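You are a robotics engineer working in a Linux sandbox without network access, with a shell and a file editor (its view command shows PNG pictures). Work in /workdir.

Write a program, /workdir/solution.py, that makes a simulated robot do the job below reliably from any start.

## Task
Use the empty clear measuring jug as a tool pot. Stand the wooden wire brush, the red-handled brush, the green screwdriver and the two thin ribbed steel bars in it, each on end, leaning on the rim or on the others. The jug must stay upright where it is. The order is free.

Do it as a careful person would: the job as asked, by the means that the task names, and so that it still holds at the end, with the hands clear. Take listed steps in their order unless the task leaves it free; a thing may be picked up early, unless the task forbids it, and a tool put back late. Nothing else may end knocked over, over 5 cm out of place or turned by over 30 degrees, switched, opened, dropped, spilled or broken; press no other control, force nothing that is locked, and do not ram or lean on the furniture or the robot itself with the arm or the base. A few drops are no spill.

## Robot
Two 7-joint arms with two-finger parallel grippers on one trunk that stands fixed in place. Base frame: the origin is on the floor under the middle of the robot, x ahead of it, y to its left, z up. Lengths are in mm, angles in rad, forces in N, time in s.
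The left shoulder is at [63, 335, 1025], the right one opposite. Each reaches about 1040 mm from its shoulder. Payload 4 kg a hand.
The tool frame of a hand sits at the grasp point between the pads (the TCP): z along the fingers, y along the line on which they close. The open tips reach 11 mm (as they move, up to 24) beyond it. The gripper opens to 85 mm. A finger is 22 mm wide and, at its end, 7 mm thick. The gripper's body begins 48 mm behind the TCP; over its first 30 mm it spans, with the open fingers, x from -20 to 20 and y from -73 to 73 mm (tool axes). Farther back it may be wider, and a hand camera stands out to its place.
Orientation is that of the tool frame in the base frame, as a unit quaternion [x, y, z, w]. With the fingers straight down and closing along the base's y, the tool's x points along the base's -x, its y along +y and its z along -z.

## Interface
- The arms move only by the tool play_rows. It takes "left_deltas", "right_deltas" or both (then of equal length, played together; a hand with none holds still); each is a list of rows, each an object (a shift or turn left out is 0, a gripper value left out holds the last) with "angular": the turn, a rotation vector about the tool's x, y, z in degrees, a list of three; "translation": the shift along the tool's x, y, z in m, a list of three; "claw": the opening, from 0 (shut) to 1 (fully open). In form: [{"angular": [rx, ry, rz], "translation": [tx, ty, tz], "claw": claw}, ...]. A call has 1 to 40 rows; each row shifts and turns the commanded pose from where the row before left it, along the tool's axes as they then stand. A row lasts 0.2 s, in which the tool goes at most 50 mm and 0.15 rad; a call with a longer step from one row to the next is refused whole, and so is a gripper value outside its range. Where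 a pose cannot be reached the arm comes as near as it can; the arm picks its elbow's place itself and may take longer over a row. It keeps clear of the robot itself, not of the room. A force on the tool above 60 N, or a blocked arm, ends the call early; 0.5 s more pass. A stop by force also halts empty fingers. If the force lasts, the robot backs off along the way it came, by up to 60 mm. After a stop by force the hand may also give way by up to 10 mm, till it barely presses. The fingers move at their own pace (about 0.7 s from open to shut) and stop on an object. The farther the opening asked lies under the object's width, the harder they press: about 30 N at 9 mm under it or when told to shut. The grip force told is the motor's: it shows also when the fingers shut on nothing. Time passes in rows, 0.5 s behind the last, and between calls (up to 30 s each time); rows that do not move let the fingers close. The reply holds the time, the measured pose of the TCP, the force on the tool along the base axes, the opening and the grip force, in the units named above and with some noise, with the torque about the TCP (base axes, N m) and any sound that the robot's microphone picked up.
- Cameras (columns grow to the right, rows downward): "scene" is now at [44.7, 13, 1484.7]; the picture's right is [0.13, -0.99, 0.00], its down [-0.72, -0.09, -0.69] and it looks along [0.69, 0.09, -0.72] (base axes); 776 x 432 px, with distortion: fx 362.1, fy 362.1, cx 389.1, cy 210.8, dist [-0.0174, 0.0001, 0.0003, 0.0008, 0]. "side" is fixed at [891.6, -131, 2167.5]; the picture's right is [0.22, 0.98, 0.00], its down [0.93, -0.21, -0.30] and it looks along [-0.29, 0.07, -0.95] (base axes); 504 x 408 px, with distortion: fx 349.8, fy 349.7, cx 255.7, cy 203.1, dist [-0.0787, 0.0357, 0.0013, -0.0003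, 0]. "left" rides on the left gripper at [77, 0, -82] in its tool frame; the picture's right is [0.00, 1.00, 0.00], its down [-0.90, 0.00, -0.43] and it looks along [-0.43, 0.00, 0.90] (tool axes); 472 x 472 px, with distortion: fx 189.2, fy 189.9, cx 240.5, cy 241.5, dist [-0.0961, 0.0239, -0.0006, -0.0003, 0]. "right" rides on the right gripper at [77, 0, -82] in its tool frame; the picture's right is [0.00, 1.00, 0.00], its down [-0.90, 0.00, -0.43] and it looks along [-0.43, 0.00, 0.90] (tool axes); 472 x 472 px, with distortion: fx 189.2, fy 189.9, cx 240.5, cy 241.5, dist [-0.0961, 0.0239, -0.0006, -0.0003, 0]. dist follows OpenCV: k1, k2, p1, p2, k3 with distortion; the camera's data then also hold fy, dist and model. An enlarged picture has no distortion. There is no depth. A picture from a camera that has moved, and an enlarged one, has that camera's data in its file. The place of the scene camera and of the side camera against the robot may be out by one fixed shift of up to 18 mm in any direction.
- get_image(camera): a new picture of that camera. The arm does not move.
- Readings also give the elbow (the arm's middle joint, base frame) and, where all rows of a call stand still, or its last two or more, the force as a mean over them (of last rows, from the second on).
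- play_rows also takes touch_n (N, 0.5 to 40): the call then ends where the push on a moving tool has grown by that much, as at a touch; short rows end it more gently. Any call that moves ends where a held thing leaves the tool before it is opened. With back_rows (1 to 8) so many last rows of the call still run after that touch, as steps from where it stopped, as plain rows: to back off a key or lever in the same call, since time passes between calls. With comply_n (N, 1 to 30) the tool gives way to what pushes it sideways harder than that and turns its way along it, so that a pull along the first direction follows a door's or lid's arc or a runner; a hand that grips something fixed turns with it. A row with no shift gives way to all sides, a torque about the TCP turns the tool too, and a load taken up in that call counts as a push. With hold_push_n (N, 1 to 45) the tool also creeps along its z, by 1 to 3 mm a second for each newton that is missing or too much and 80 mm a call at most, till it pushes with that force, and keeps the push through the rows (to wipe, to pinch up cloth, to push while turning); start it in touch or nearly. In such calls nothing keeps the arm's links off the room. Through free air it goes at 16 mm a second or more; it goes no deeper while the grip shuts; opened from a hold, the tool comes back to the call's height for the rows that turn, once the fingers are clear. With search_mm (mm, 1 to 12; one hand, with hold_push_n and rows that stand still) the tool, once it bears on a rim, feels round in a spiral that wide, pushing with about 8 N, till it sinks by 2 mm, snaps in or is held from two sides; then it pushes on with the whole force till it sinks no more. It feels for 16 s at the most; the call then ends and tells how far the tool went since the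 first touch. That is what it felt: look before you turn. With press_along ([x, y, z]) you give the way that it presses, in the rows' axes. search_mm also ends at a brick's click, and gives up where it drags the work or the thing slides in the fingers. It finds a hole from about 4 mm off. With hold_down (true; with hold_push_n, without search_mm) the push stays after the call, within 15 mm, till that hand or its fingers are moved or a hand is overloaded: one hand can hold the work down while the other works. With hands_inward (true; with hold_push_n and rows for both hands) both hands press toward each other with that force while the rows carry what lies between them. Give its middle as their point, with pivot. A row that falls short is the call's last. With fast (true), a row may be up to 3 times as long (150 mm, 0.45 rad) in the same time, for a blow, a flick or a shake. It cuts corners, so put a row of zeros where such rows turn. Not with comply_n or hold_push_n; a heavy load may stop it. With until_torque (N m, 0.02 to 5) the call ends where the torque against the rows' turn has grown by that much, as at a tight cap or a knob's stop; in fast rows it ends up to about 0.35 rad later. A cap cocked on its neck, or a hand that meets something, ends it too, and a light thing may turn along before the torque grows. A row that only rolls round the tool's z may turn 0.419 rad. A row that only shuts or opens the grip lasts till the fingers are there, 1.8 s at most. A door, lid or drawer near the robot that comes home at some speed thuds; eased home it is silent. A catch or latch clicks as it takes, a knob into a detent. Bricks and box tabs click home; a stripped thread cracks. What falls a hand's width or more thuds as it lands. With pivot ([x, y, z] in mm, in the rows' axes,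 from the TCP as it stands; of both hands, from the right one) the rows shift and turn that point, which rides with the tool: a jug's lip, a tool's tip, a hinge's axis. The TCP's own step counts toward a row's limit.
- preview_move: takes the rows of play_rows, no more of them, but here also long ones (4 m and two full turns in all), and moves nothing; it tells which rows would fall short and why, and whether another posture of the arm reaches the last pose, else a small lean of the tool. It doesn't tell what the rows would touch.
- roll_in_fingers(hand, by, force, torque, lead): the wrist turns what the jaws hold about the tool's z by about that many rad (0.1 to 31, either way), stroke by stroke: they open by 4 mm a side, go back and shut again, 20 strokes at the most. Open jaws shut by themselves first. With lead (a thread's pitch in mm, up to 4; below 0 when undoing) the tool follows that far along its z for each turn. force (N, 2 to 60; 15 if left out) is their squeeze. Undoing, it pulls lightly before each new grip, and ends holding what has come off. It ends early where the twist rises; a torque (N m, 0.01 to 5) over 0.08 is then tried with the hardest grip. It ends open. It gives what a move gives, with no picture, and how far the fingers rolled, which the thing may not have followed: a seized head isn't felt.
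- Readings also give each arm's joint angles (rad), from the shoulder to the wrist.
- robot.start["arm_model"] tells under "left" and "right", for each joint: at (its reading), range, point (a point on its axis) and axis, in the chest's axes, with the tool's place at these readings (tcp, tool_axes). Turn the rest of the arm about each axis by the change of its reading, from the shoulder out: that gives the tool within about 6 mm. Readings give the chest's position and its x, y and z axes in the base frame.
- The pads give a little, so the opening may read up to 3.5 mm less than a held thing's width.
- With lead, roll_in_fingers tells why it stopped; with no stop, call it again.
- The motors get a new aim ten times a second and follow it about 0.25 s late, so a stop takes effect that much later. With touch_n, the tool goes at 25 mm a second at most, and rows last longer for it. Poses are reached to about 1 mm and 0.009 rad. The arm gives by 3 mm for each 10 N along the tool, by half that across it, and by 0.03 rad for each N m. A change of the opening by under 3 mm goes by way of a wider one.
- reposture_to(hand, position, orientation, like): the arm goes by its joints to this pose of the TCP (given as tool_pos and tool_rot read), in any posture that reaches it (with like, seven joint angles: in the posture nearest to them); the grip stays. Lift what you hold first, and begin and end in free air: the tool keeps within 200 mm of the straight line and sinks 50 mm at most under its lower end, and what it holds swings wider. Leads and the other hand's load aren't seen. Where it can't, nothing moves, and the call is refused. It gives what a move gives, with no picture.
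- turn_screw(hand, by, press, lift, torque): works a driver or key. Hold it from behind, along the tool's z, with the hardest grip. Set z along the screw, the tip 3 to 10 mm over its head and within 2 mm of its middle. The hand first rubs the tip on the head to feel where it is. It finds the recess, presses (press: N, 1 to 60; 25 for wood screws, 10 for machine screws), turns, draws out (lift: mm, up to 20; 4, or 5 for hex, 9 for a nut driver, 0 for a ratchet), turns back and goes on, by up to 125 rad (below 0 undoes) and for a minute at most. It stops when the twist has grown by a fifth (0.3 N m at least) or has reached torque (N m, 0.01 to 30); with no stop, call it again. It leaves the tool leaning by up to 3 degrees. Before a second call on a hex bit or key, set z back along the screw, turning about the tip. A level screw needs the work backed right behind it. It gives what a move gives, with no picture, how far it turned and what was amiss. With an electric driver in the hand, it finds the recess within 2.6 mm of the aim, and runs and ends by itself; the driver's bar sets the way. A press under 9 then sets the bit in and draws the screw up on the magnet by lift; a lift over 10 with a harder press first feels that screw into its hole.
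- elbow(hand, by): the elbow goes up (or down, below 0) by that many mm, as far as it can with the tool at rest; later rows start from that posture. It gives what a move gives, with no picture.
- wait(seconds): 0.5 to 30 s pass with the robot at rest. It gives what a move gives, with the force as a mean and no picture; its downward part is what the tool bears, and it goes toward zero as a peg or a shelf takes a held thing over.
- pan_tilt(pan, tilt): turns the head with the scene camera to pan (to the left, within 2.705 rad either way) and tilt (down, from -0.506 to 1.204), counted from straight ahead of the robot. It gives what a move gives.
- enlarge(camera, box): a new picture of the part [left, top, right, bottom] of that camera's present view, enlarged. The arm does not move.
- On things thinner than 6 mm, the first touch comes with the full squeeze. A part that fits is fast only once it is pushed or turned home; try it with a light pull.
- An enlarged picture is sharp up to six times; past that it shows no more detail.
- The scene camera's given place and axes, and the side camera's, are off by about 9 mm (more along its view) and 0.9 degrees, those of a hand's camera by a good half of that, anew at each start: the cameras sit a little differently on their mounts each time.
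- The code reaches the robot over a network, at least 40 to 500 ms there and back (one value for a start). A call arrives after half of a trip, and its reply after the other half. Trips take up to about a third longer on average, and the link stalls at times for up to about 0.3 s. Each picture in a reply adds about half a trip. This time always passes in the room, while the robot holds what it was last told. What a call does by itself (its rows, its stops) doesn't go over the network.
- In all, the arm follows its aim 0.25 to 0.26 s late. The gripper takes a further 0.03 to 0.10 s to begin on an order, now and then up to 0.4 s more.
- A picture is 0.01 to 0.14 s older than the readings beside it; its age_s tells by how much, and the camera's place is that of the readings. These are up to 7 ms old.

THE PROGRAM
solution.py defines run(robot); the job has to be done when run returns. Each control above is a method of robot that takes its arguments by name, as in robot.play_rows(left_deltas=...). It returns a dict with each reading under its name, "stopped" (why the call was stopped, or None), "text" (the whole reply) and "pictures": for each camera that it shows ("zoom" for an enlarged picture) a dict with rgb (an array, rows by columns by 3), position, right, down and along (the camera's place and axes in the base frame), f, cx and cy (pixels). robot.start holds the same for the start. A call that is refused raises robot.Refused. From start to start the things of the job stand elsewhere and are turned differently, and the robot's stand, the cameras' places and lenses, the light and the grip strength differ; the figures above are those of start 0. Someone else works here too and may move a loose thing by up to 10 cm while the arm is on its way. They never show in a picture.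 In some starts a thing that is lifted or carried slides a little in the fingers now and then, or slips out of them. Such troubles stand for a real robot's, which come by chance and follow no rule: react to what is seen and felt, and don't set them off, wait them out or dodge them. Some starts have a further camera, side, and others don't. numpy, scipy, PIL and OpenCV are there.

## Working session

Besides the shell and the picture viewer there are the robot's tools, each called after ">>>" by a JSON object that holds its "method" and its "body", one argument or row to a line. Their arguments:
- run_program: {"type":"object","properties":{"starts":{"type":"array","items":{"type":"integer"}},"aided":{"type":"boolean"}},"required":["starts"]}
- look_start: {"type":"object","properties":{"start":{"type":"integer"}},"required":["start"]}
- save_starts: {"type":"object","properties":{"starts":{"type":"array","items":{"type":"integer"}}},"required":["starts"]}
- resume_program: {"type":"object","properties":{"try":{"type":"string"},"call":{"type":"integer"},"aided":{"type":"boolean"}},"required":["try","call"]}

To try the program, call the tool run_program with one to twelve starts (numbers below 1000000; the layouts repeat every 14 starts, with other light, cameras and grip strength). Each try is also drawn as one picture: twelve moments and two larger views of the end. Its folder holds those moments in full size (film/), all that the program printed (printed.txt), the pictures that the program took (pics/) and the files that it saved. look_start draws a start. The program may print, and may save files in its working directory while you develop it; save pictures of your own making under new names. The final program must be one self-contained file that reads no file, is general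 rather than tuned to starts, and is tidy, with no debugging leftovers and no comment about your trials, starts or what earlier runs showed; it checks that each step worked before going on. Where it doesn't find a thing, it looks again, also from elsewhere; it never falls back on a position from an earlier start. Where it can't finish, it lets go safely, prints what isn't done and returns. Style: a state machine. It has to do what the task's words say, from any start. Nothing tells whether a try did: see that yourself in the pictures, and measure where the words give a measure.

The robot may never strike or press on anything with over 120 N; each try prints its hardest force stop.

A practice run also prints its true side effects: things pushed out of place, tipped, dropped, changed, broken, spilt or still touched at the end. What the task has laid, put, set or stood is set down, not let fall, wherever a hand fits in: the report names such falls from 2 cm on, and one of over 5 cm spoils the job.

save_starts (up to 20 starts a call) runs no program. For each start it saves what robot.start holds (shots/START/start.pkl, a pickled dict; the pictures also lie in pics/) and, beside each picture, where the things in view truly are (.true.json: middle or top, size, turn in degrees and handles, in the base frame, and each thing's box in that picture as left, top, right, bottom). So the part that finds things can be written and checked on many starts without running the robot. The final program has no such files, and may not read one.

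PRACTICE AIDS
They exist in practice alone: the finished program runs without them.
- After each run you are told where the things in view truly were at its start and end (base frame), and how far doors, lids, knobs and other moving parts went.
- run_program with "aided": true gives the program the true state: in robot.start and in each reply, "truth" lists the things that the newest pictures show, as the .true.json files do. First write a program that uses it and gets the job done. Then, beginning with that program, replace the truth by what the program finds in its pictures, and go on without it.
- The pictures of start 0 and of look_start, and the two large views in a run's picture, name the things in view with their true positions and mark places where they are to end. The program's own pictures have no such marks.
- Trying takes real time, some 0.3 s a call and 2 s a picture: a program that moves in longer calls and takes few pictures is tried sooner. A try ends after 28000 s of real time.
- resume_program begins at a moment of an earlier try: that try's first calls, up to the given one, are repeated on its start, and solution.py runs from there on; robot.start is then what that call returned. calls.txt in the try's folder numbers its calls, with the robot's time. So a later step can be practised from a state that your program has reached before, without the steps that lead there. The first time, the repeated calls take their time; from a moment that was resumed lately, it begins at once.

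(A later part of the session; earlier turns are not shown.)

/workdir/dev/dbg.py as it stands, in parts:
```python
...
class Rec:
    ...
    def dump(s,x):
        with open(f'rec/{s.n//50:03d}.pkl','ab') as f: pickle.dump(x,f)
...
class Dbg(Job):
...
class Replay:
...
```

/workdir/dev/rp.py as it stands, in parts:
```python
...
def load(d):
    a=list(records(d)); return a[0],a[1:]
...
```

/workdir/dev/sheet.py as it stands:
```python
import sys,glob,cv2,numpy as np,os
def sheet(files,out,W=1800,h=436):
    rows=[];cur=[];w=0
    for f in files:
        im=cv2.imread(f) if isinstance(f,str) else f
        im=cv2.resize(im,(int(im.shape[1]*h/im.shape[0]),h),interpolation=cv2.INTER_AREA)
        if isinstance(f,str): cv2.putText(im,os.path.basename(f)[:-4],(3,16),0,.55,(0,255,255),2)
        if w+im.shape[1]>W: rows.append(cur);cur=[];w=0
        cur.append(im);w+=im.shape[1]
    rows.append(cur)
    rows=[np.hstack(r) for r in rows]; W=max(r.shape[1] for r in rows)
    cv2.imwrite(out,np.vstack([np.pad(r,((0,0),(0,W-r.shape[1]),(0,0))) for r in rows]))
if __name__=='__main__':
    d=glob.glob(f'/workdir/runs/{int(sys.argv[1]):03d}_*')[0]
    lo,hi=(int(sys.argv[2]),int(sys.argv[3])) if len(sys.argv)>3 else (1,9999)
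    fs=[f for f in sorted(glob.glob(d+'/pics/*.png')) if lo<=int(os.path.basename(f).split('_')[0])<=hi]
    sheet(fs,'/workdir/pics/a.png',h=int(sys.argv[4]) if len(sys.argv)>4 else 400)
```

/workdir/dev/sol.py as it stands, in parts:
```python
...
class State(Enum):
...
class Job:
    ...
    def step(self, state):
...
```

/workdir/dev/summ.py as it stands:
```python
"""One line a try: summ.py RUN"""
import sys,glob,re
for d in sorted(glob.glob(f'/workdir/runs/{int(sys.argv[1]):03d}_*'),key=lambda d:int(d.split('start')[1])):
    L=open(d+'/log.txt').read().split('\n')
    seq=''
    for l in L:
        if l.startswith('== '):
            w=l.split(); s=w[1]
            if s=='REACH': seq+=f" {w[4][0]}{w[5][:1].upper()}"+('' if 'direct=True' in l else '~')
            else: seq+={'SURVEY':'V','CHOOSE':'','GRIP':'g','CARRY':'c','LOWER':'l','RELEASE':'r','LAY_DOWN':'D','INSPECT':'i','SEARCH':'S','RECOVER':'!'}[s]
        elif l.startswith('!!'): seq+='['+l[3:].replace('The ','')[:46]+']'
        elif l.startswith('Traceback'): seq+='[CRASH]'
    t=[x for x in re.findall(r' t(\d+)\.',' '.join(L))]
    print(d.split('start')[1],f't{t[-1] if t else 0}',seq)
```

>>> {"method": "run_program", "body": {
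  "starts": [3,9,10,11,12,13],
  "aided": true
}}

```text
start 3: the program ran to its end; ended at 495 s after 243 calls; force stops 0; side effects: none; picture: runs/016_start3/film.png
truly, at the start (base frame, mm): wire brush middle [669.0, -465.0, 920.0], turned -178.0 degrees; measuring jug middle [696.0, 44.0, 972.0], turned 35.0 degrees; grease brush middle [694.0, 316.0, 908.0], turned 84.0 degrees; cross screwdriver middle [813.0, 310.0, 915.0], turned 93.0 degrees; ribbed cross bar middle [721.0, -390.0, 904.0], turned -177.0 degrees; ribbed cross bar middle [668.0, -114.0, 904.0], turned -163.0 degrees
truly, at the end (base frame, mm): wire brush middle [667.0, 6.0, 1033.0], turned -110.0 degrees; measuring jug middle [696.0, 44.0, 972.0], turned 35.0 degrees; grease brush middle [670.0, 73.0, 1013.0], turned 105.0 degrees; cross screwdriver middle [710.0, 51.0, 1004.0], turned 159.0 degrees; ribbed cross bar middle [715.0, -1.0, 1027.0], turned -53.0 degrees; ribbed cross bar middle [635.0, 34.0, 1027.0], turned 175.0 degrees; spattered gas nozzle middle [898.0, -190.0, 1022.0], turned 0.0 degrees; rebar offcut middle [785.0, 510.0, 912.0], turned -93.0 degrees; rebar offcut middle [807.0, 510.0, 912.0], turned -91.0 degrees; steel test coupon middle [678.0, -550.0, 905.0], turned -80.0 degrees; offcut tin middle [818.0, 510.0, 925.0], turned -90.0 degrees; left workbench drawer middle [745.0, 354.0, 778.0], slid to 0.0 (shut 0.0, open 415.0); vice jaw middle [558.0, 710.0, 970.0], slid to -0.0 (shut 0.0, open 80.0); rebar offcut middle [829.0, 510.0, 912.0], turned -89.0 degrees
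truly, parts that move: left workbench drawer slides from 0 (shut) to 415 (open) mm: 0 at the start, 0 to 0 on the way, 0 at the end; vice jaw slides from 0 (shut) to 80 (open) mm: -0 at the start, -0 to -0 on the way, -0 at the end; vice screw bar turns from 0 (shut) to 200 (open) degrees: -0 at the start, -0 to -0 on the way, -0 at the end; right workbench drawer slides from 0 (shut) to 415 (open) mm: 0 at the start, 0 to 0 on the way, 0 at the end; bench grinder switch turns from -7 (shut) to 7 (open) degrees: -7 at the start, -7 to -7 on the way, -7 at the end; parts scale tare button slides from 0 (shut) to 2 (open) mm: -0 at the start, -0 to -0 on the way, -0 at the end; bench grinder wheels turns from 0 (shut) to 180 (open) degrees: 0 at the start, 0 to 0 on the way, 0 at the end
All five tools stand in the jug.

start 9: the program ran to its end; ended at 459 s after 273 calls; force stops 0; side effects: none; picture: runs/016_start9/film.png
truly, at the start (base frame, mm): wire brush middle [807.0, -369.0, 920.0], turned 30.0 degrees; measuring jug middle [785.0, 50.0, 972.0], turned 0.0 degrees; grease brush middle [703.0, 457.0, 908.0], turned 48.0 degrees; cross screwdriver middle [725.0, 196.0, 915.0], turned -26.0 degrees; ribbed cross bar middle [651.0, -184.0, 904.0], turned 86.0 degrees; ribbed cross bar middle [816.0, -140.0, 904.0], turned -149.0 degrees
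truly, at the end (base frame, mm): wire brush middle [747.0, -361.0, 920.0], turned 35.0 degrees; measuring jug middle [785.0, 50.0, 972.0], turned 0.0 degrees; grease brush middle [757.0, 85.0, 1012.0], turned 120.0 degrees; cross screwdriver middle [788.0, 30.0, 1004.0], turned 138.0 degrees; ribbed cross bar middle [651.0, -184.0, 904.0], turned 86.0 degrees; ribbed cross bar middle [816.0, -140.0, 904.0], turned -149.0 degrees; spattered gas nozzle middle [948.0, -140.0, 1022.0], turned 0.0 degrees; steel test coupon middle [728.0, -500.0, 905.0], turned -80.0 degrees; rebar offcut middle [835.0, 560.0, 912.0], turned -93.0 degrees; bending pin middle [948.0, 170.0, 965.0], turned 0.0 degrees; rebar offcut middle [857.0, 560.0, 912.0], turned -91.0 degrees; left workbench drawer middle [795.0, 404.0, 778.0], slid to 0.0 (shut 0.0, open 415.0); offcut tin middle [868.0, 560.0, 925.0], turned -90.0 degrees; steel test coupon middle [818.0, -500.0, 905.0], turned -97.0 degrees; rebar offcut middle [879.0, 560.0, 912.0], turned -89.0 degrees
truly, parts that move: left workbench drawer slides from 0 (shut) to 415 (open) mm: 0 at the start, 0 to 0 on the way, 0 at the end; vice jaw slides from 0 (shut) to 80 (open) mm: -0 at the start, -0 to -0 on the way, -0 at the end; vice screw bar turns from 0 (shut) to 200 (open) degrees: -0 at the start, -0 to -0 on the way, -0 at the end; parts scale tare button slides from 0 (shut) to 2 (open) mm: -0 at the start, -0 to -0 on the way, -0 at the end; right workbench drawer slides from 0 (shut) to 415 (open) mm: 0 at the start, 0 to 0 on the way, 0 at the end; bench grinder switch turns from -7 (shut) to 7 (open) degrees: -7 at the start, -7 to -7 on the way, -7 at the end; bench grinder wheels turns from 0 (shut) to 180 (open) degrees: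 0 at the start, 0 to 0 on the way, 0 at the end
A move was cut short: there is no free place for the tool
A move was cut short: there is no free place for the tool
A move was cut short: there is no free place for the tool
A move was cut short: there is no free place for the tool
A move was cut short: there is no free place for the tool
A move was cut short: there is no free place for the tool
A move was cut short: there is no free place for the tool
A move was cut short: there is no free place for the tool
A move was cut short: there is no free place for the tool
A move was cut short: there is no free place for the tool
A move was cut short: there is no free place for the tool
A move was cut short: there is no free place for the tool
Not done: not in the jug: wire brush, steel bar, steel bar.

start 10: the program ran to its end; ended at 725 s after 398 calls; force stops 0; side effects: none; picture: runs/016_start10/film.png
truly, at the start (base frame, mm): wire brush middle [759.0, -321.0, 920.0], turned 176.0 degrees; measuring jug middle [621.0, -118.0, 972.0], turned -14.0 degrees; grease brush middle [840.0, 321.0, 908.0], turned 9.0 degrees; cross screwdriver middle [626.0, 169.0, 915.0], turned 5.0 degrees; ribbed cross bar middle [749.0, -418.0, 904.0], turned 8.0 degrees; ribbed cross bar middle [727.0, -264.0, 904.0], turned -179.0 degrees
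truly, at the end (base frame, mm): wire brush middle [583.0, -143.0, 1038.0], turned -127.0 degrees; measuring jug middle [621.0, -118.0, 972.0], turned -14.0 degrees; grease brush middle [599.0, -78.0, 1012.0], turned 100.0 degrees; cross screwdriver middle [625.0, -134.0, 1004.0], turned 130.0 degrees; ribbed cross bar middle [749.0, -418.0, 904.0], turned 8.0 degrees; ribbed cross bar middle [685.0, -260.0, 904.0], turned 47.0 degrees; steel test coupon middle [678.0, -500.0, 905.0], turned -80.0 degrees; steel test coupon middle [768.0, -500.0, 905.0], turned -97.0 degrees
truly, parts that move: left workbench drawer slides from 0 (shut) to 415 (open) mm: 0 at the start, 0 to 0 on the way, 0 at the end; vice jaw slides from 0 (shut) to 80 (open) mm: -0 at the start, -0 to -0 on the way, -0 at the end; vice screw bar turns from 0 (shut) to 200 (open) degrees: -0 at the start, -0 to -0 on the way, -0 at the end; right workbench drawer slides from 0 (shut) to 415 (open) mm: 0 at the start, 0 to 0 on the way, 0 at the end; parts scale tare button slides from 0 (shut) to 2 (open) mm: -0 at the start, -0 to -0 on the way, -0 at the end; bench grinder switch turns from -7 (shut) to 7 (open) degrees: -7 at the start, -7 to -7 on the way, -7 at the end; bench grinder wheels turns from 0 (shut) to 180 (open) degrees: 0 at the start, 0 to 0 on the way, 0 at the end
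A move was cut short: there is no clear way
A move was cut short: there is no clear way
A move was cut short: there is no free place for the tool
A move was cut short: there is no free place for the tool
A move was cut short: there is no free place for the tool
A move was cut short: there is no free place for the tool
A move was cut short: there is no free place for the tool
A move was cut short: there is no free place for the tool
A move was cut short: there is no free place for the tool
A move was cut short: there is no free place for the tool
A move was cut short: there is no free place for the tool
A move was cut short: there is no free place for the tool
Not done: not in the jug: steel bar, steel bar.

start 11: the program ran to its end; ended at 617 s after 301 calls; force stops 0; side effects: none; picture: runs/016_start11/film.png
truly, at the start (base frame, mm): wire brush middle [736.0, -381.0, 920.0], turned 169.0 degrees; measuring jug middle [680.0, 149.0, 972.0], turned 146.0 degrees; grease brush middle [706.0, 553.0, 908.0], turned -101.0 degrees; cross screwdriver middle [837.0, 354.0, 915.0], turned 156.0 degrees; ribbed cross bar middle [728.0, -235.0, 904.0], turned 14.0 degrees; ribbed cross bar middle [729.0, 14.0, 904.0], turned -4.0 degrees
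truly, at the end (base frame, mm): wire brush middle [667.0, 113.0, 1038.0], turned -123.0 degrees; measuring jug middle [679.0, 149.0, 972.0], turned 147.0 degrees; grease brush middle [684.0, 180.0, 1013.0], turned 102.0 degrees; cross screwdriver middle [713.0, 123.0, 1002.0], turned 135.0 degrees; ribbed cross bar middle [652.0, 168.0, 1026.0], turned -49.0 degrees; ribbed cross bar middle [646.0, 135.0, 1024.0], turned 4.0 degrees; rebar offcut middle [785.0, 560.0, 912.0], turned -93.0 degrees; vice jaw middle [558.0, 760.0, 970.0], slid to -0.0 (shut 0.0, open 80.0); spattered gas nozzle middle [898.0, -140.0, 1022.0], turned 0.0 degrees; rebar offcut middle [807.0, 560.0, 912.0], turned -91.0 degrees; vice screw bar middle [483.0, 760.0, 946.0], turned to -0.0 degrees (shut 0.0, open 200.0); offcut tin middle [818.0, 560.0, 925.0], turned -90.0 degrees; rebar offcut middle [829.0, 560.0, 912.0], turned -89.0 degrees; rebar offcut middle [851.0, 560.0, 912.0], turned -87.0 degrees; left workbench drawer middle [745.0, 404.0, 778.0], slid to 0.0 (shut 0.0, open 415.0)
truly, parts that move: left workbench drawer slides from 0 (shut) to 415 (open) mm: 0 at the start, 0 to 0 on the way, 0 at the end; vice jaw slides from 0 (shut) to 80 (open) mm: -0 at the start, -0 to -0 on the way, -0 at the end; vice screw bar turns from 0 (shut) to 200 (open) degrees: -0 at the start, -0 to -0 on the way, -0 at the end; parts scale tare button slides from 0 (shut) to 2 (open) mm: -0 at the start, -0 to -0 on the way, -0 at the end; right workbench drawer slides from 0 (shut) to 415 (open) mm: 0 at the start, 0 to 0 on the way, 0 at the end; bench grinder switch turns from -7 (shut) to 7 (open) degrees: -7 at the start, -7 to -7 on the way, -7 at the end
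All five tools stand in the jug.

start 12: the program ran to its end; ended at 323 s after 205 calls; force stops 0; side effects: none; picture: runs/016_start12/film.png
truly, at the start (base frame, mm): wire brush middle [783.0, -401.0, 920.0], turned 1.0 degrees; measuring jug middle [750.0, 54.0, 972.0], turned 68.0 degrees; grease brush middle [861.0, 424.0, 908.0], turned -176.0 degrees; cross screwdriver middle [907.0, 257.0, 915.0], turned 174.0 degrees; ribbed cross bar middle [751.0, -329.0, 904.0], turned 169.0 degrees; ribbed cross bar middle [635.0, -67.0, 904.0], turned -85.0 degrees
truly, at the end (base frame, mm): wire brush middle [784.0, -402.0, 920.0], turned 1.0 degrees; measuring jug middle [750.0, 54.0, 972.0], turned 68.0 degrees; grease brush middle [727.0, 74.0, 1012.0], turned 116.0 degrees; cross screwdriver middle [765.0, 24.0, 1004.0], turned 147.0 degrees; ribbed cross bar middle [751.0, -329.0, 904.0], turned 169.0 degrees; ribbed cross bar middle [635.0, -67.0, 904.0], turned -85.0 degrees; steel test coupon middle [728.0, -500.0, 905.0], turned -80.0 degrees; spattered gas nozzle middle [948.0, -140.0, 1022.0], turned 0.0 degrees; rebar offcut middle [835.0, 560.0, 912.0], turned -93.0 degrees; steel test coupon middle [818.0, -500.0, 905.0], turned -97.0 degrees; bending pin middle [948.0, 170.0, 965.0], turned 0.0 degrees; left workbench drawer middle [795.0, 404.0, 778.0], slid to 0.0 (shut 0.0, open 415.0); rebar offcut middle [857.0, 560.0, 912.0], turned -91.0 degrees
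truly, parts that move: left workbench drawer slides from 0 (shut) to 415 (open) mm: 0 at the start, 0 to 0 on the way, 0 at the end; vice jaw slides from 0 (shut) to 80 (open) mm: -0 at the start, -0 to -0 on the way, -0 at the end; vice screw bar turns from 0 (shut) to 200 (open) degrees: -0 at the start, -0 to -0 on the way, -0 at the end; parts scale tare button slides from 0 (shut) to 2 (open) mm: -0 at the start, -0 to -0 on the way, -0 at the end; right workbench drawer slides from 0 (shut) to 415 (open) mm: 0 at the start, 0 to 0 on the way, 0 at the end; anti-spatter spray bottle trigger turns from 0 (shut) to 20 (open) degrees: -0 at the start, -0 to -0 on the way, -0 at the end; bench grinder switch turns from -7 (shut) to 7 (open) degrees: -7 at the start, -7 to -7 on the way, -7 at the end
The green screwdriver isn't where it was.
A move was cut short: there is no free place for the tool
A move was cut short: there is no free place for the tool
A move was cut short: there is no free place for the tool
A move was cut short: there is no free place for the tool
A move was cut short: there is no free place for the tool
A move was cut short: there is no free place for the tool
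A move was cut short: there is no free place for the tool
A move was cut short: there is no free place for the tool
A move was cut short: there is no free place for the tool
A move was cut short: there is no free place for the tool
A move was cut short: there is no free place for the tool
A move was cut short: there is no free place for the tool
Not done: not in the jug: wire brush, steel bar, steel bar.

start 13: the program ran to its end; ended at 1097 s after 551 calls; force stops 0; side effects: wire brush on the floor; picture: runs/016_start13/film.png
truly, at the start (base frame, mm): wire brush middle [701.0, -440.0, 920.0], turned 19.0 degrees; measuring jug middle [620.0, 19.0, 972.0], turned 101.0 degrees; grease brush middle [629.0, 487.0, 908.0], turned -9.0 degrees; cross screwdriver middle [921.0, 260.0, 915.0], turned -63.0 degrees; ribbed cross bar middle [660.0, -231.0, 904.0], turned 150.0 degrees; ribbed cross bar middle [734.0, -126.0, 904.0], turned -173.0 degrees
truly, at the end (base frame, mm): wire brush middle [-274.0, -402.0, 14.0], turned -97.0 degrees; measuring jug middle [620.0, 19.0, 972.0], turned 101.0 degrees; grease brush middle [602.0, 37.0, 1012.0], turned 127.0 degrees; cross screwdriver middle [642.0, -15.0, 1004.0], turned 135.0 degrees; ribbed cross bar middle [579.0, -13.0, 1026.0], turned -164.0 degrees; ribbed cross bar middle [604.0, -40.0, 1026.0], turned -112.0 degrees; steel test coupon middle [678.0, -550.0, 905.0], turned -80.0 degrees
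truly, parts that move: left workbench drawer slides from 0 (shut) to 415 (open) mm: 0 at the start, 0 to 0 on the way, 0 at the end; vice jaw slides from 0 (shut) to 80 (open) mm: -0 at the start, -0 to -0 on the way, -0 at the end; vice screw bar turns from 0 (shut) to 200 (open) degrees: -0 at the start, -0 to -0 on the way, -0 at the end; right workbench drawer slides from 0 (shut) to 415 (open) mm: 0 at the start, 0 to 0 on the way, 0 at the end; anti-spatter spray bottle trigger turns from 0 (shut) to 20 (open) degrees: -0 at the start, -0 to -0 on the way, -0 at the end; bench grinder switch turns from -7 (shut) to 7 (open) degrees: -7 at the start, -7 to -7 on the way, -7 at the end; bench grinder wheels turns from 0 (shut) to 180 (open) degrees: 0 at the start, 0 to 0 on the way, 0 at the end; parts scale tare button slides from 0 (shut) to 2 (open) mm: -0 at the start, -0 to -0 on the way, -0 at the end
The wire brush slipped out of the fingers.
Not done: not in the jug: wire brush.
```

```bash
cd /workdir/dev; python summ.py 16 | sed 's/\(\[A move was cut short: there is no free place f\]!D\)\{2,\}/[nofree..]/g; s/\(\[A move was cut short: there is no free place f\]!cD\)\{2,\}/[nofree..]/g' | cut -c1-330; grep -B32 -A3 "slipped" ../runs/016_start13/log.txt | sed 's/seen.*//' | cut -c1-150
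```

```text
3 t494 V lGgclri lRgclri rWgclri rSgclri rSgclri[All five tools stand in the jug.]
9 t458 V lGgclri lR~gD lRgclri rW~gD rW~gD rW~gD rW~gD rW~gD[nofree..][A move was cut short: there is no free place f][Not done: not in the jug: wire brush, steel ba]
10 t724 V[A move was cut short: there is no clear way]!V[A move was cut short: there is no clear way]!V lGgclri lR~gD lRgclri rWgclri rS~gD rS~gD rS~gD rS~gD rS~gD rS~gD rS~gD[nofree..][A move was cut short: there is no free place f][Not done: not in the jug: steel bar, steel bar]
11 t616 V lG~gD lGgclri lRgclri rWgclri rSgclri lSgcD lSgclri[All five tools stand in the jug.]
12 t322 V lG~[green screwdriver isn't where it was.] lG~gD lGgclri lRgclri rW~gD[nofree..][A move was cut short: there is no free place f][Not done: not in the jug: wire brush, steel ba]
13 t1095 V lG~gD lGgclri lRgclri rW~gD rWgc[wire brush slipped out of the fingers.]!SiSiSi rSgclriSiSiSi rSgclriSiSiSi[Not done: not in the jug: wire brush.]
== LAY_DOWN t319.4 cpu38
  hold wire :hand foot[ -48.4 -488.9  100.3] 92@19 err[-1.  -0.5  9.9] z[967.0, 1010.0] 
  hold s 164->164 slant 102.4->103.6 same=False
   161 repo t323.7 r p[ 709.5 -422.2  983.9] F0.8 w29.2 q[-0.2  0.8  0.   0.9 -0.   1.3  0. ] dq0.01
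   162 repo t326.1 r p[ 701.4 -416.  1006.5] F1.3 w29.2 q[-0.1  0.7  0.   0.9  0.   1.3 -0.5] dq0.02
   163 repo t328.5 r p[ 704.1 -413.  1025.9] F1.2 w29.2 q[-0.1  0.7  0.   1.   0.1  1.2 -1.1] dq0.02
   164 repo t331.0 r p[ 613.9 -434.  1007.1] F1.9 w29.2 q[-0.   0.6  0.   1.1  0.2  1.4 -1.6] dq0.05
   165 play15 t334.7 r p[ 614.  -435.1  946.7] F1.9 w29.2 q[-0.   0.7  0.1  1.2  0.2  1.2 -1.6]
   166 play24 t337.7 r p[ 614.  -434.3  935.2] F0.5 w29.2 q[-0.   0.7  0.1  1.3  0.2  1.2 -1.6] STOP stopped in row 12 (right hand): the force on the 
   167 play1 t338.8 r p[ 613.9 -434.1  935.1] F0.4 w47.6 q[-0.   0.7  0.1  1.3  0.2  1.2 -1.6]
   168 play9 t341.3 r p[ 614.4 -435.1 1006. ] F1.3 w47.6 q[-0.   0.6  0.1  1.1  0.2  1.4 -1.6]
== CHOOSE t341.3 cpu39
== REACH t341.3 cpu40 right wire brush Grasp(s=205, slant=75, roll=0, flip=1, spare=52) direct=True
   169 play1 t343.6 r p[ 614.5 -435.1 1005.7] F1.0 w81.7 q[-0.   0.6  0.1  1.1  0.2  1.4 -1.6]
   170 play9 t346.1 r p[ 610.5 -476.4 1004.8] F1.6 w81.7 q[-0.4  0.7 -0.1  0.9 -0.2  1.6 -1.2]
  lying wire :bench c[ 617.6 -404.1  930.6] yaw-92 err[ 1.6  0.9 10.6] z[900.0, 940.0] 
  lying steel:bench c[ 660.4 -231.6  904.8] yaw150 err[ 0.4 -0.6  0.8] z[900.0, 907.0] 
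  lying steel:bench c[ 733.8 -124.4  904.8] yaw-171 err[-0.2  1.6  0.8] z[900.0, 907.0] 
== GRIP t346.1 cpu40
   173 play2 t348.3 r p[ 614.2 -477.3 1004.6] F0.3 w81.7 q[-0.4  0.7 -0.1  0.9 -0.2  1.6 -1.2]
   174 play16 t352.2 r p[ 615.  -477.8  942.7] F0.4 w81.7 q[-0.4  0.8 -0.1  1.1 -0.2  1.4 -1.2]
   175 play6 t354.0 r p[ 614.6 -477.7  936. ] F0.7 w81.7 q[-0.4  0.8 -0.1  1.1 -0.2  1.4 -1.2]
   176 play2 t355.1 r p[ 615.  -477.6  936.2] F1.0 w81.7 q[-0.4  0.8 -0.1  1.1 -0.2  1.4 -1.2]
  straddles True wire  share0.97 exp0.64 fit0.68 lat0 along3
   178 play1 t357.1 r p[ 615.  -477.7  936.4] F0.5 w29.9 q[-0.4  0.8 -0.1  1.1 -0.2  1.4 -1.2]
   179 play8 t359.4 r p[ 614.9 -477.9 1005.5] F1.0 w29.9 q[-0.4  0.8 -0.1  0.9 -0.2  1.6 -1.2]
== CARRY t359.4 cpu40
   180 repo t362.8 r p[ 697.  -621.8 1091.6] F2.2 w29.9 q[-0.4  0.5 -0.   1.2  0.2  0.8 -1.2] dq0.05
   181 reposture_to REFUSED it found no way there; nothing moved
   182 play37 t371.0 r p[ 735.3 -443.6 1299.2] F1.7 w29.9 q[-0.8  0.3 -0.6  1.7  1.1 -0.4 -1.1]
   183 play2 t372.1 r p[ 736.3 -444.9 1299.2] F0.8 w29.9 q[-0.8  0.3 -0.5  1.7  1.  -0.4 -1. ]
   184 repo t374.9 r p[ 630.1 -258.4 1309.7] F1.5 w0.0 q[-0.5  0.1 -0.2  1.8  1.4 -1.  -1.2] dq0.27 STOP stopped (right hand): the held thing left the
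!! The wire brush slipped out of the fingers.
== RECOVER t374.9 cpu41
== CHOOSE t374.9 cpu41
== SEARCH t374.9 cpu41
```

```bash
cd /workdir/dev; ls ../runs/016_start13/film; python - <<'E'
from rp import *
d='/workdir/runs/016_start13'
start,calls=load(d)
for n in (179,180,182,183,184):
    name,k,r=calls[n-1]; R=Rotation.from_quat(r['right_tool_rot']).as_matrix()
    print(n,'z',np.round(R[:,2],2)*100,'x',np.round(R[:,0],2)*100,r['right_gripper_force'],r['right_ft_torque'],r['right_contact_force'])
print(calls[183][2]['text'][:600])
for n in range(184,215):
    r=calls[n-1][2]
    if isinstance(r,dict):
        for t in r.get('truth') or []:
            if t['name']=='wire brush': print(n,r['time'],t['centre'],t['foot_top_z'])
E
grep -h "slipped\|left the" ../runs/01[014]*/log.txt | cut -c1-120
```

```text
00_0s.png
01_33s.png
02_90s.png
03_130s.png
04_189s.png
05_263s.png
06_371s.png
07_517s.png
08_716s.png
09_837s.png
10_981s.png
11_1097s.png
179 z [  0.  27. -96.] x [ -4. -96. -27.] 41.2 [-0.05, 0.01, 0.0] [-0.3, 0.7, -0.7]
180 z [ 47. -33. -82.] x [ -1. -93.  37.] 41.0 [-0.04, 0.03, -0.03] [0.2, -0.2, -2.2]
182 z [99. 11. -8.] x [ 10. -18.  98.] 40.3 [0.01, 0.01, -0.02] [0.1, -0.1, -1.7]
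183 z [99. 10. -7.] x [  9. -18.  98.] 40.7 [-0.04, 0.01, 0.03] [-0.6, 0.5, -0.1]
184 z [78. 62. -7.] x [  9.  -0. 100.] 32.1 [-0.06, 0.08, -0.06] [-0.5, 0.3, 1.4]
time: 374.9
left_tool_pos: [452.7, 275.8, 1151.3]
left_tool_rot: [0.674, -0.374, 0.557, 0.309]
left_contact_force: [0.6, 0.7, 0.3]
left_ft_torque: [0.0, -0.06, -0.04]
left_width: 63.9
left_gripper_force: 0.1
left_joint angles: [-0.717, 0.216, 0.007, 2.157, 1.82, -1.55, -0.756]
left_elbow: [125.3, 392.8, 1435.5]
right_tool_pos: [630.1, -258.4, 1309.7]
right_tool_rot: [0.696, 0.221, 0.639, -0.241]
right_contact_force: [-0.5, 0.3, 1.4]
right_ft_torque: [-0.06, 0.08, -0.06]
right_width: 0.0
right_gripper_force: 32.1
right_joint angles: [-0.49, 0.138, -0.155, 1.798, 1.438, -1.011, -1.236]
right_elb
184 374.9 [-196.0, -641.0, 163.0] [30.0, 296.0]
185 378.2 [-274.0, -402.0, 14.0] [-3.0, 32.0]
   126 play9 t239.0 l p[726.6 316.  996.2] F0.4 w0.1 q[ 0.   1.   0.   0.4 -0.   1.7  0.3] STOP stopped in row 9 (left h
!! The red-handled brush slipped out of the fingers.
   116 play8 t231.5 l p[720.5 339.3 994.7] F1.0 w0.1 q[ 0.   0.7  0.2  0.9 -0.2  1.3 -2.8] STOP stopped in row 8 (left h
!! The red-handled brush slipped out of the fingers.
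   217 play9 t431.0 r p[ 781.4 -254.2  995.4] F0.5 w0.2 q[ 0.1  1.  -0.   0.5 -0.1  1.5 -0.2] STOP stopped in row 9 (rig
!! The steel bar slipped out of the fingers.Traceback (most recent call last):
  File "<stdin>", line 12, in <module>
KeyError: 'time'
```

```bash
cd /workdir/dev; python - <<'E'
from rp import *
from sheet import sheet
d='/workdir/runs/016_start13'
start,calls=load(d)
print(calls[183][2]['text'][600:]); print(calls[183][1]); print(calls[180][1]['like'])
print(list(calls[183][2].get('pictures',{})), list(calls[182][2].get('pictures',{})))
ims=[d+'/film/06_371s.png']
sheet(ims,'/workdir/pics/a.png',1500,470)
E
sed -n '180,187p' ../runs/016_start13/calls.txt | cut -c1-250; cat ../runs/016_start13/printed.txt | head
```

```text
ow: [106.0, -363.7, 1440.5]
chest position: [0.1, 0.4, 1024.9]
chest axes: [[1.0, 0.0, 0.0001], [0.0, 1.0, -0.0002], [-0.0001, 0.0002, 1.0]]
head pan, tilt: [0.0, 0.552]
heard: thud, thud
stopped (right hand): the held thing left the tool; the commanded pose is now the measured one
{'hand': 'right', 'position': [554.3346623541305, -202.38184070646747, 1297.8007179424203], 'orientation': [0.65430143010665, 0.3224954009672409, 0.6130526940168517, -0.30340195990476326], 'like': [-0.3720213471451392, 0.09608120795877066, -0.0018997388326886637, 1.8862401657078447, 1.5161400212801328, -1.2856541103544117, -1.1620968154298401]}
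[-0.39082458177330115, 0.2457752975256875, -0.015105720586820486, 1.6824617308378964, 1.095764013769752, -0.5426068567392522, -1.1764763675255876]
[] []
180 362.8 s reposture_to
181 371.0 s play_rows
182 372.1 s play_rows
183 374.9 s reposture_to
184 378.2 s play_rows
185 378.4 s enlarge
186 378.9 s enlarge
187 379.2 s enlarge
The wire brush slipped out of the fingers.
Not done: not in the jug: wire brush.
```

View /workdir/pics/a.png

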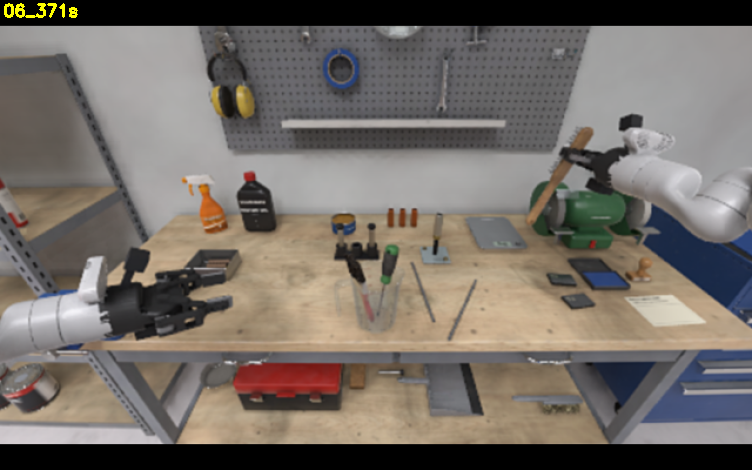

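```bash
cd /workdir/dev; mkdir -p maps; cat > mk_maps.py <<'E'
from rp import *
for r in sys.argv[1:]:
    d='/workdir/runs/'+r; os.makedirs('/tmp/rp/'+r,exist_ok=True); os.chdir('/tmp/rp/'+r)
    R=Replay(d); j=Dbg(R,draw=False); st=State.SURVEY
    while st is not State.CHOOSE: st=j.step(st)
    j.bench.bare=None
    pickle.dump(dict(start={k:v for k,v in R.start.items() if k not in('pictures',)},reading={k:v for k,v in j.body.reading.items() if k!='pictures'},bench=j.bench.__dict__,level=j.level,jug=(j.jug.base,j.jug.handle),tools=[(t.kind.name,t.foot,t.axis) for t in j.tools]),open(f'/workdir/dev/maps/{int(r.split("start")[1])%14}.pkl','wb'))
E
(python mk_maps.py 013_start18 014_start5 014_start6 014_start7 014_start8 2>&1 | tail -3) & (python mk_maps.py 016_start3 016_start9 016_start10 016_start11 016_start12 016_start13 2>&1 | tail -3); wait; ls maps; head -30 ../runs/016_start10/log.txt | cut -c1-130
```

```text
A move was cut short: there is no clear way
A move was cut short: there is no clear way
10.pkl
11.pkl
12.pkl
13.pkl
3.pkl
4.pkl
5.pkl
6.pkl
7.pkl
8.pkl
9.pkl
== SURVEY t0 cpu0
   3 repo t4.5 l p[ 514.8  203.5 1205.1] F1.5 w85.2 q[ 0.3  0.3 -0.   0.9  0.   1.8  1.8] dq0.01
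   4 repo t7.4 l p[ 537.7  185.4 1214.1] F0.6 w85.2 q[ 0.3  0.3 -0.   1.   0.1  1.6  1. ] dq0.02
   5 repo t10.4 l p[ 570.8  159.2 1215.6] F1.2 w85.2 q[0.4 0.3 0.  1.1 0.1 1.4 0.3] dq0.01
   6 repo t13.2 l p[ 530.1  110.2 1199.5] F0.5 w85.2 q[ 0.5  0.2  0.   1.2  0.1  1.3 -0.4] dq0.03
   8 repo t15.9 l p[ 598.7  177.3 1221.3] F1.2 w85.2 q[ 0.3  0.3  0.1  1.1 -0.1  1.3  0.1] dq0.03
   9 repo t18.0 l p[ 618.5  215.3 1224.4] F0.7 w85.2 q[ 0.1  0.3  0.   1.  -0.3  1.4  0.5] dq0.01
   10 repo t20.0 l p[ 641.6  261.1 1229.4] F1.2 w85.2 q[-0.2  0.4 -0.   0.9 -0.5  1.5  0.9] dq0.03
   11 repo t22.1 l p[ 659.7  330.1 1200.1] F1.4 w85.2 q[-0.4  0.5 -0.   0.9 -0.7  1.6  1.3] dq0.05
   13 repo t24.3 l p[ 643.3  361.  1228.3] F1.4 w85.2 q[-0.4  0.4 -0.1  0.9 -0.5  1.5  1. ] dq0.01
   14 repo t26.1 l p[ 620.9  406.5 1220.1] F0.6 w85.2 q[-0.3  0.4 -0.   1.  -0.4  1.4  0.7] dq0.00
   15 repo t28.0 l p[ 594.2  454.6 1222. ] F1.0 w85.2 q[-0.3  0.3  0.   1.1 -0.2  1.4  0.3] dq0.03
   16 repo t29.9 l p[ 559.6  500.3 1199.7] F0.6 w85.2 q[-0.3  0.2  0.   1.2 -0.   1.4 -0. ] dq0.04
!! A move was cut short: there is no clear way
== RECOVER t29.9 cpu1
== SURVEY t29.9 cpu1
   18 repo t31.9 l p[ 601.1  454.9 1215.7] F0.6 w85.2 q[-0.2  0.3  0.   1.1  0.1  1.3 -0.1] dq0.02
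   19 repo t33.2 l p[ 634.1  393.9 1209.9] F0.5 w85.2 q[-0.1  0.3 -0.   1.1  0.1  1.3 -0.2] dq0.04
   20 repo t35.2 l p[ 660.2  326.8 1204.3] F0.4 w85.2 q[ 0.1  0.3  0.   1.1  0.2  1.2 -0.3] dq0.01
   21 repo t38.0 l p[ 490.6  110.  1199.8] F1.1 w85.2 q[ 0.5  0.1 -0.1  1.3  0.2  1.3 -0.4] dq0.06
   23 repo t41.3 l p[ 635.6  241.9 1210.5] F0.6 w85.2 q[ 0.1  0.3 -0.   1.1  0.   1.2  0. ] dq0.02
   24 repo t43.5 l p[ 617.1  256.7 1209.7] F0.8 w85.2 q[-0.   0.3 -0.   1.1 -0.3  1.3  0.5] dq0.01
   25 repo t45.8 l p[ 615.2  278.7 1230.8] F0.9 w85.2 q[-0.2  0.3 -0.   1.1 -0.5  1.4  1. ] dq0.03
   26 repo t47.9 l p[ 619.6  329.8 1199.7] F1.4 w85.2 q[-0.4  0.4 -0.1  1.1 -0.7  1.5  1.4] dq0.06
   28 repo t50.2 l p[ 603.3  359.6 1229.5] F0.7 w85.2 q[-0.4  0.3 -0.   1.1 -0.6  1.4  1.1] dq0.01
   29 repo t52.8 l p[ 581.1  405.1 1220.4] F0.9 w85.2 q[-0.4  0.2 -0.   1.1 -0.4  1.4  0.7] dq0.01
   30 repo t54.6 l p[ 554.7  454.6 1221.4] F0.8 w85.2 q[-0.4  0.2 -0.   1.2 -0.2  1.4  0.4] dq0.00
   31 repo t56.5 l p[ 519.7  499.8 1200.2] F1.0 w85.2 q[-0.3  0.1  0.   1.3 -0.   1.3  0. ] dq0.04
!! A move was cut short: there is no clear way
== RECOVER t56.5 cpu2
```

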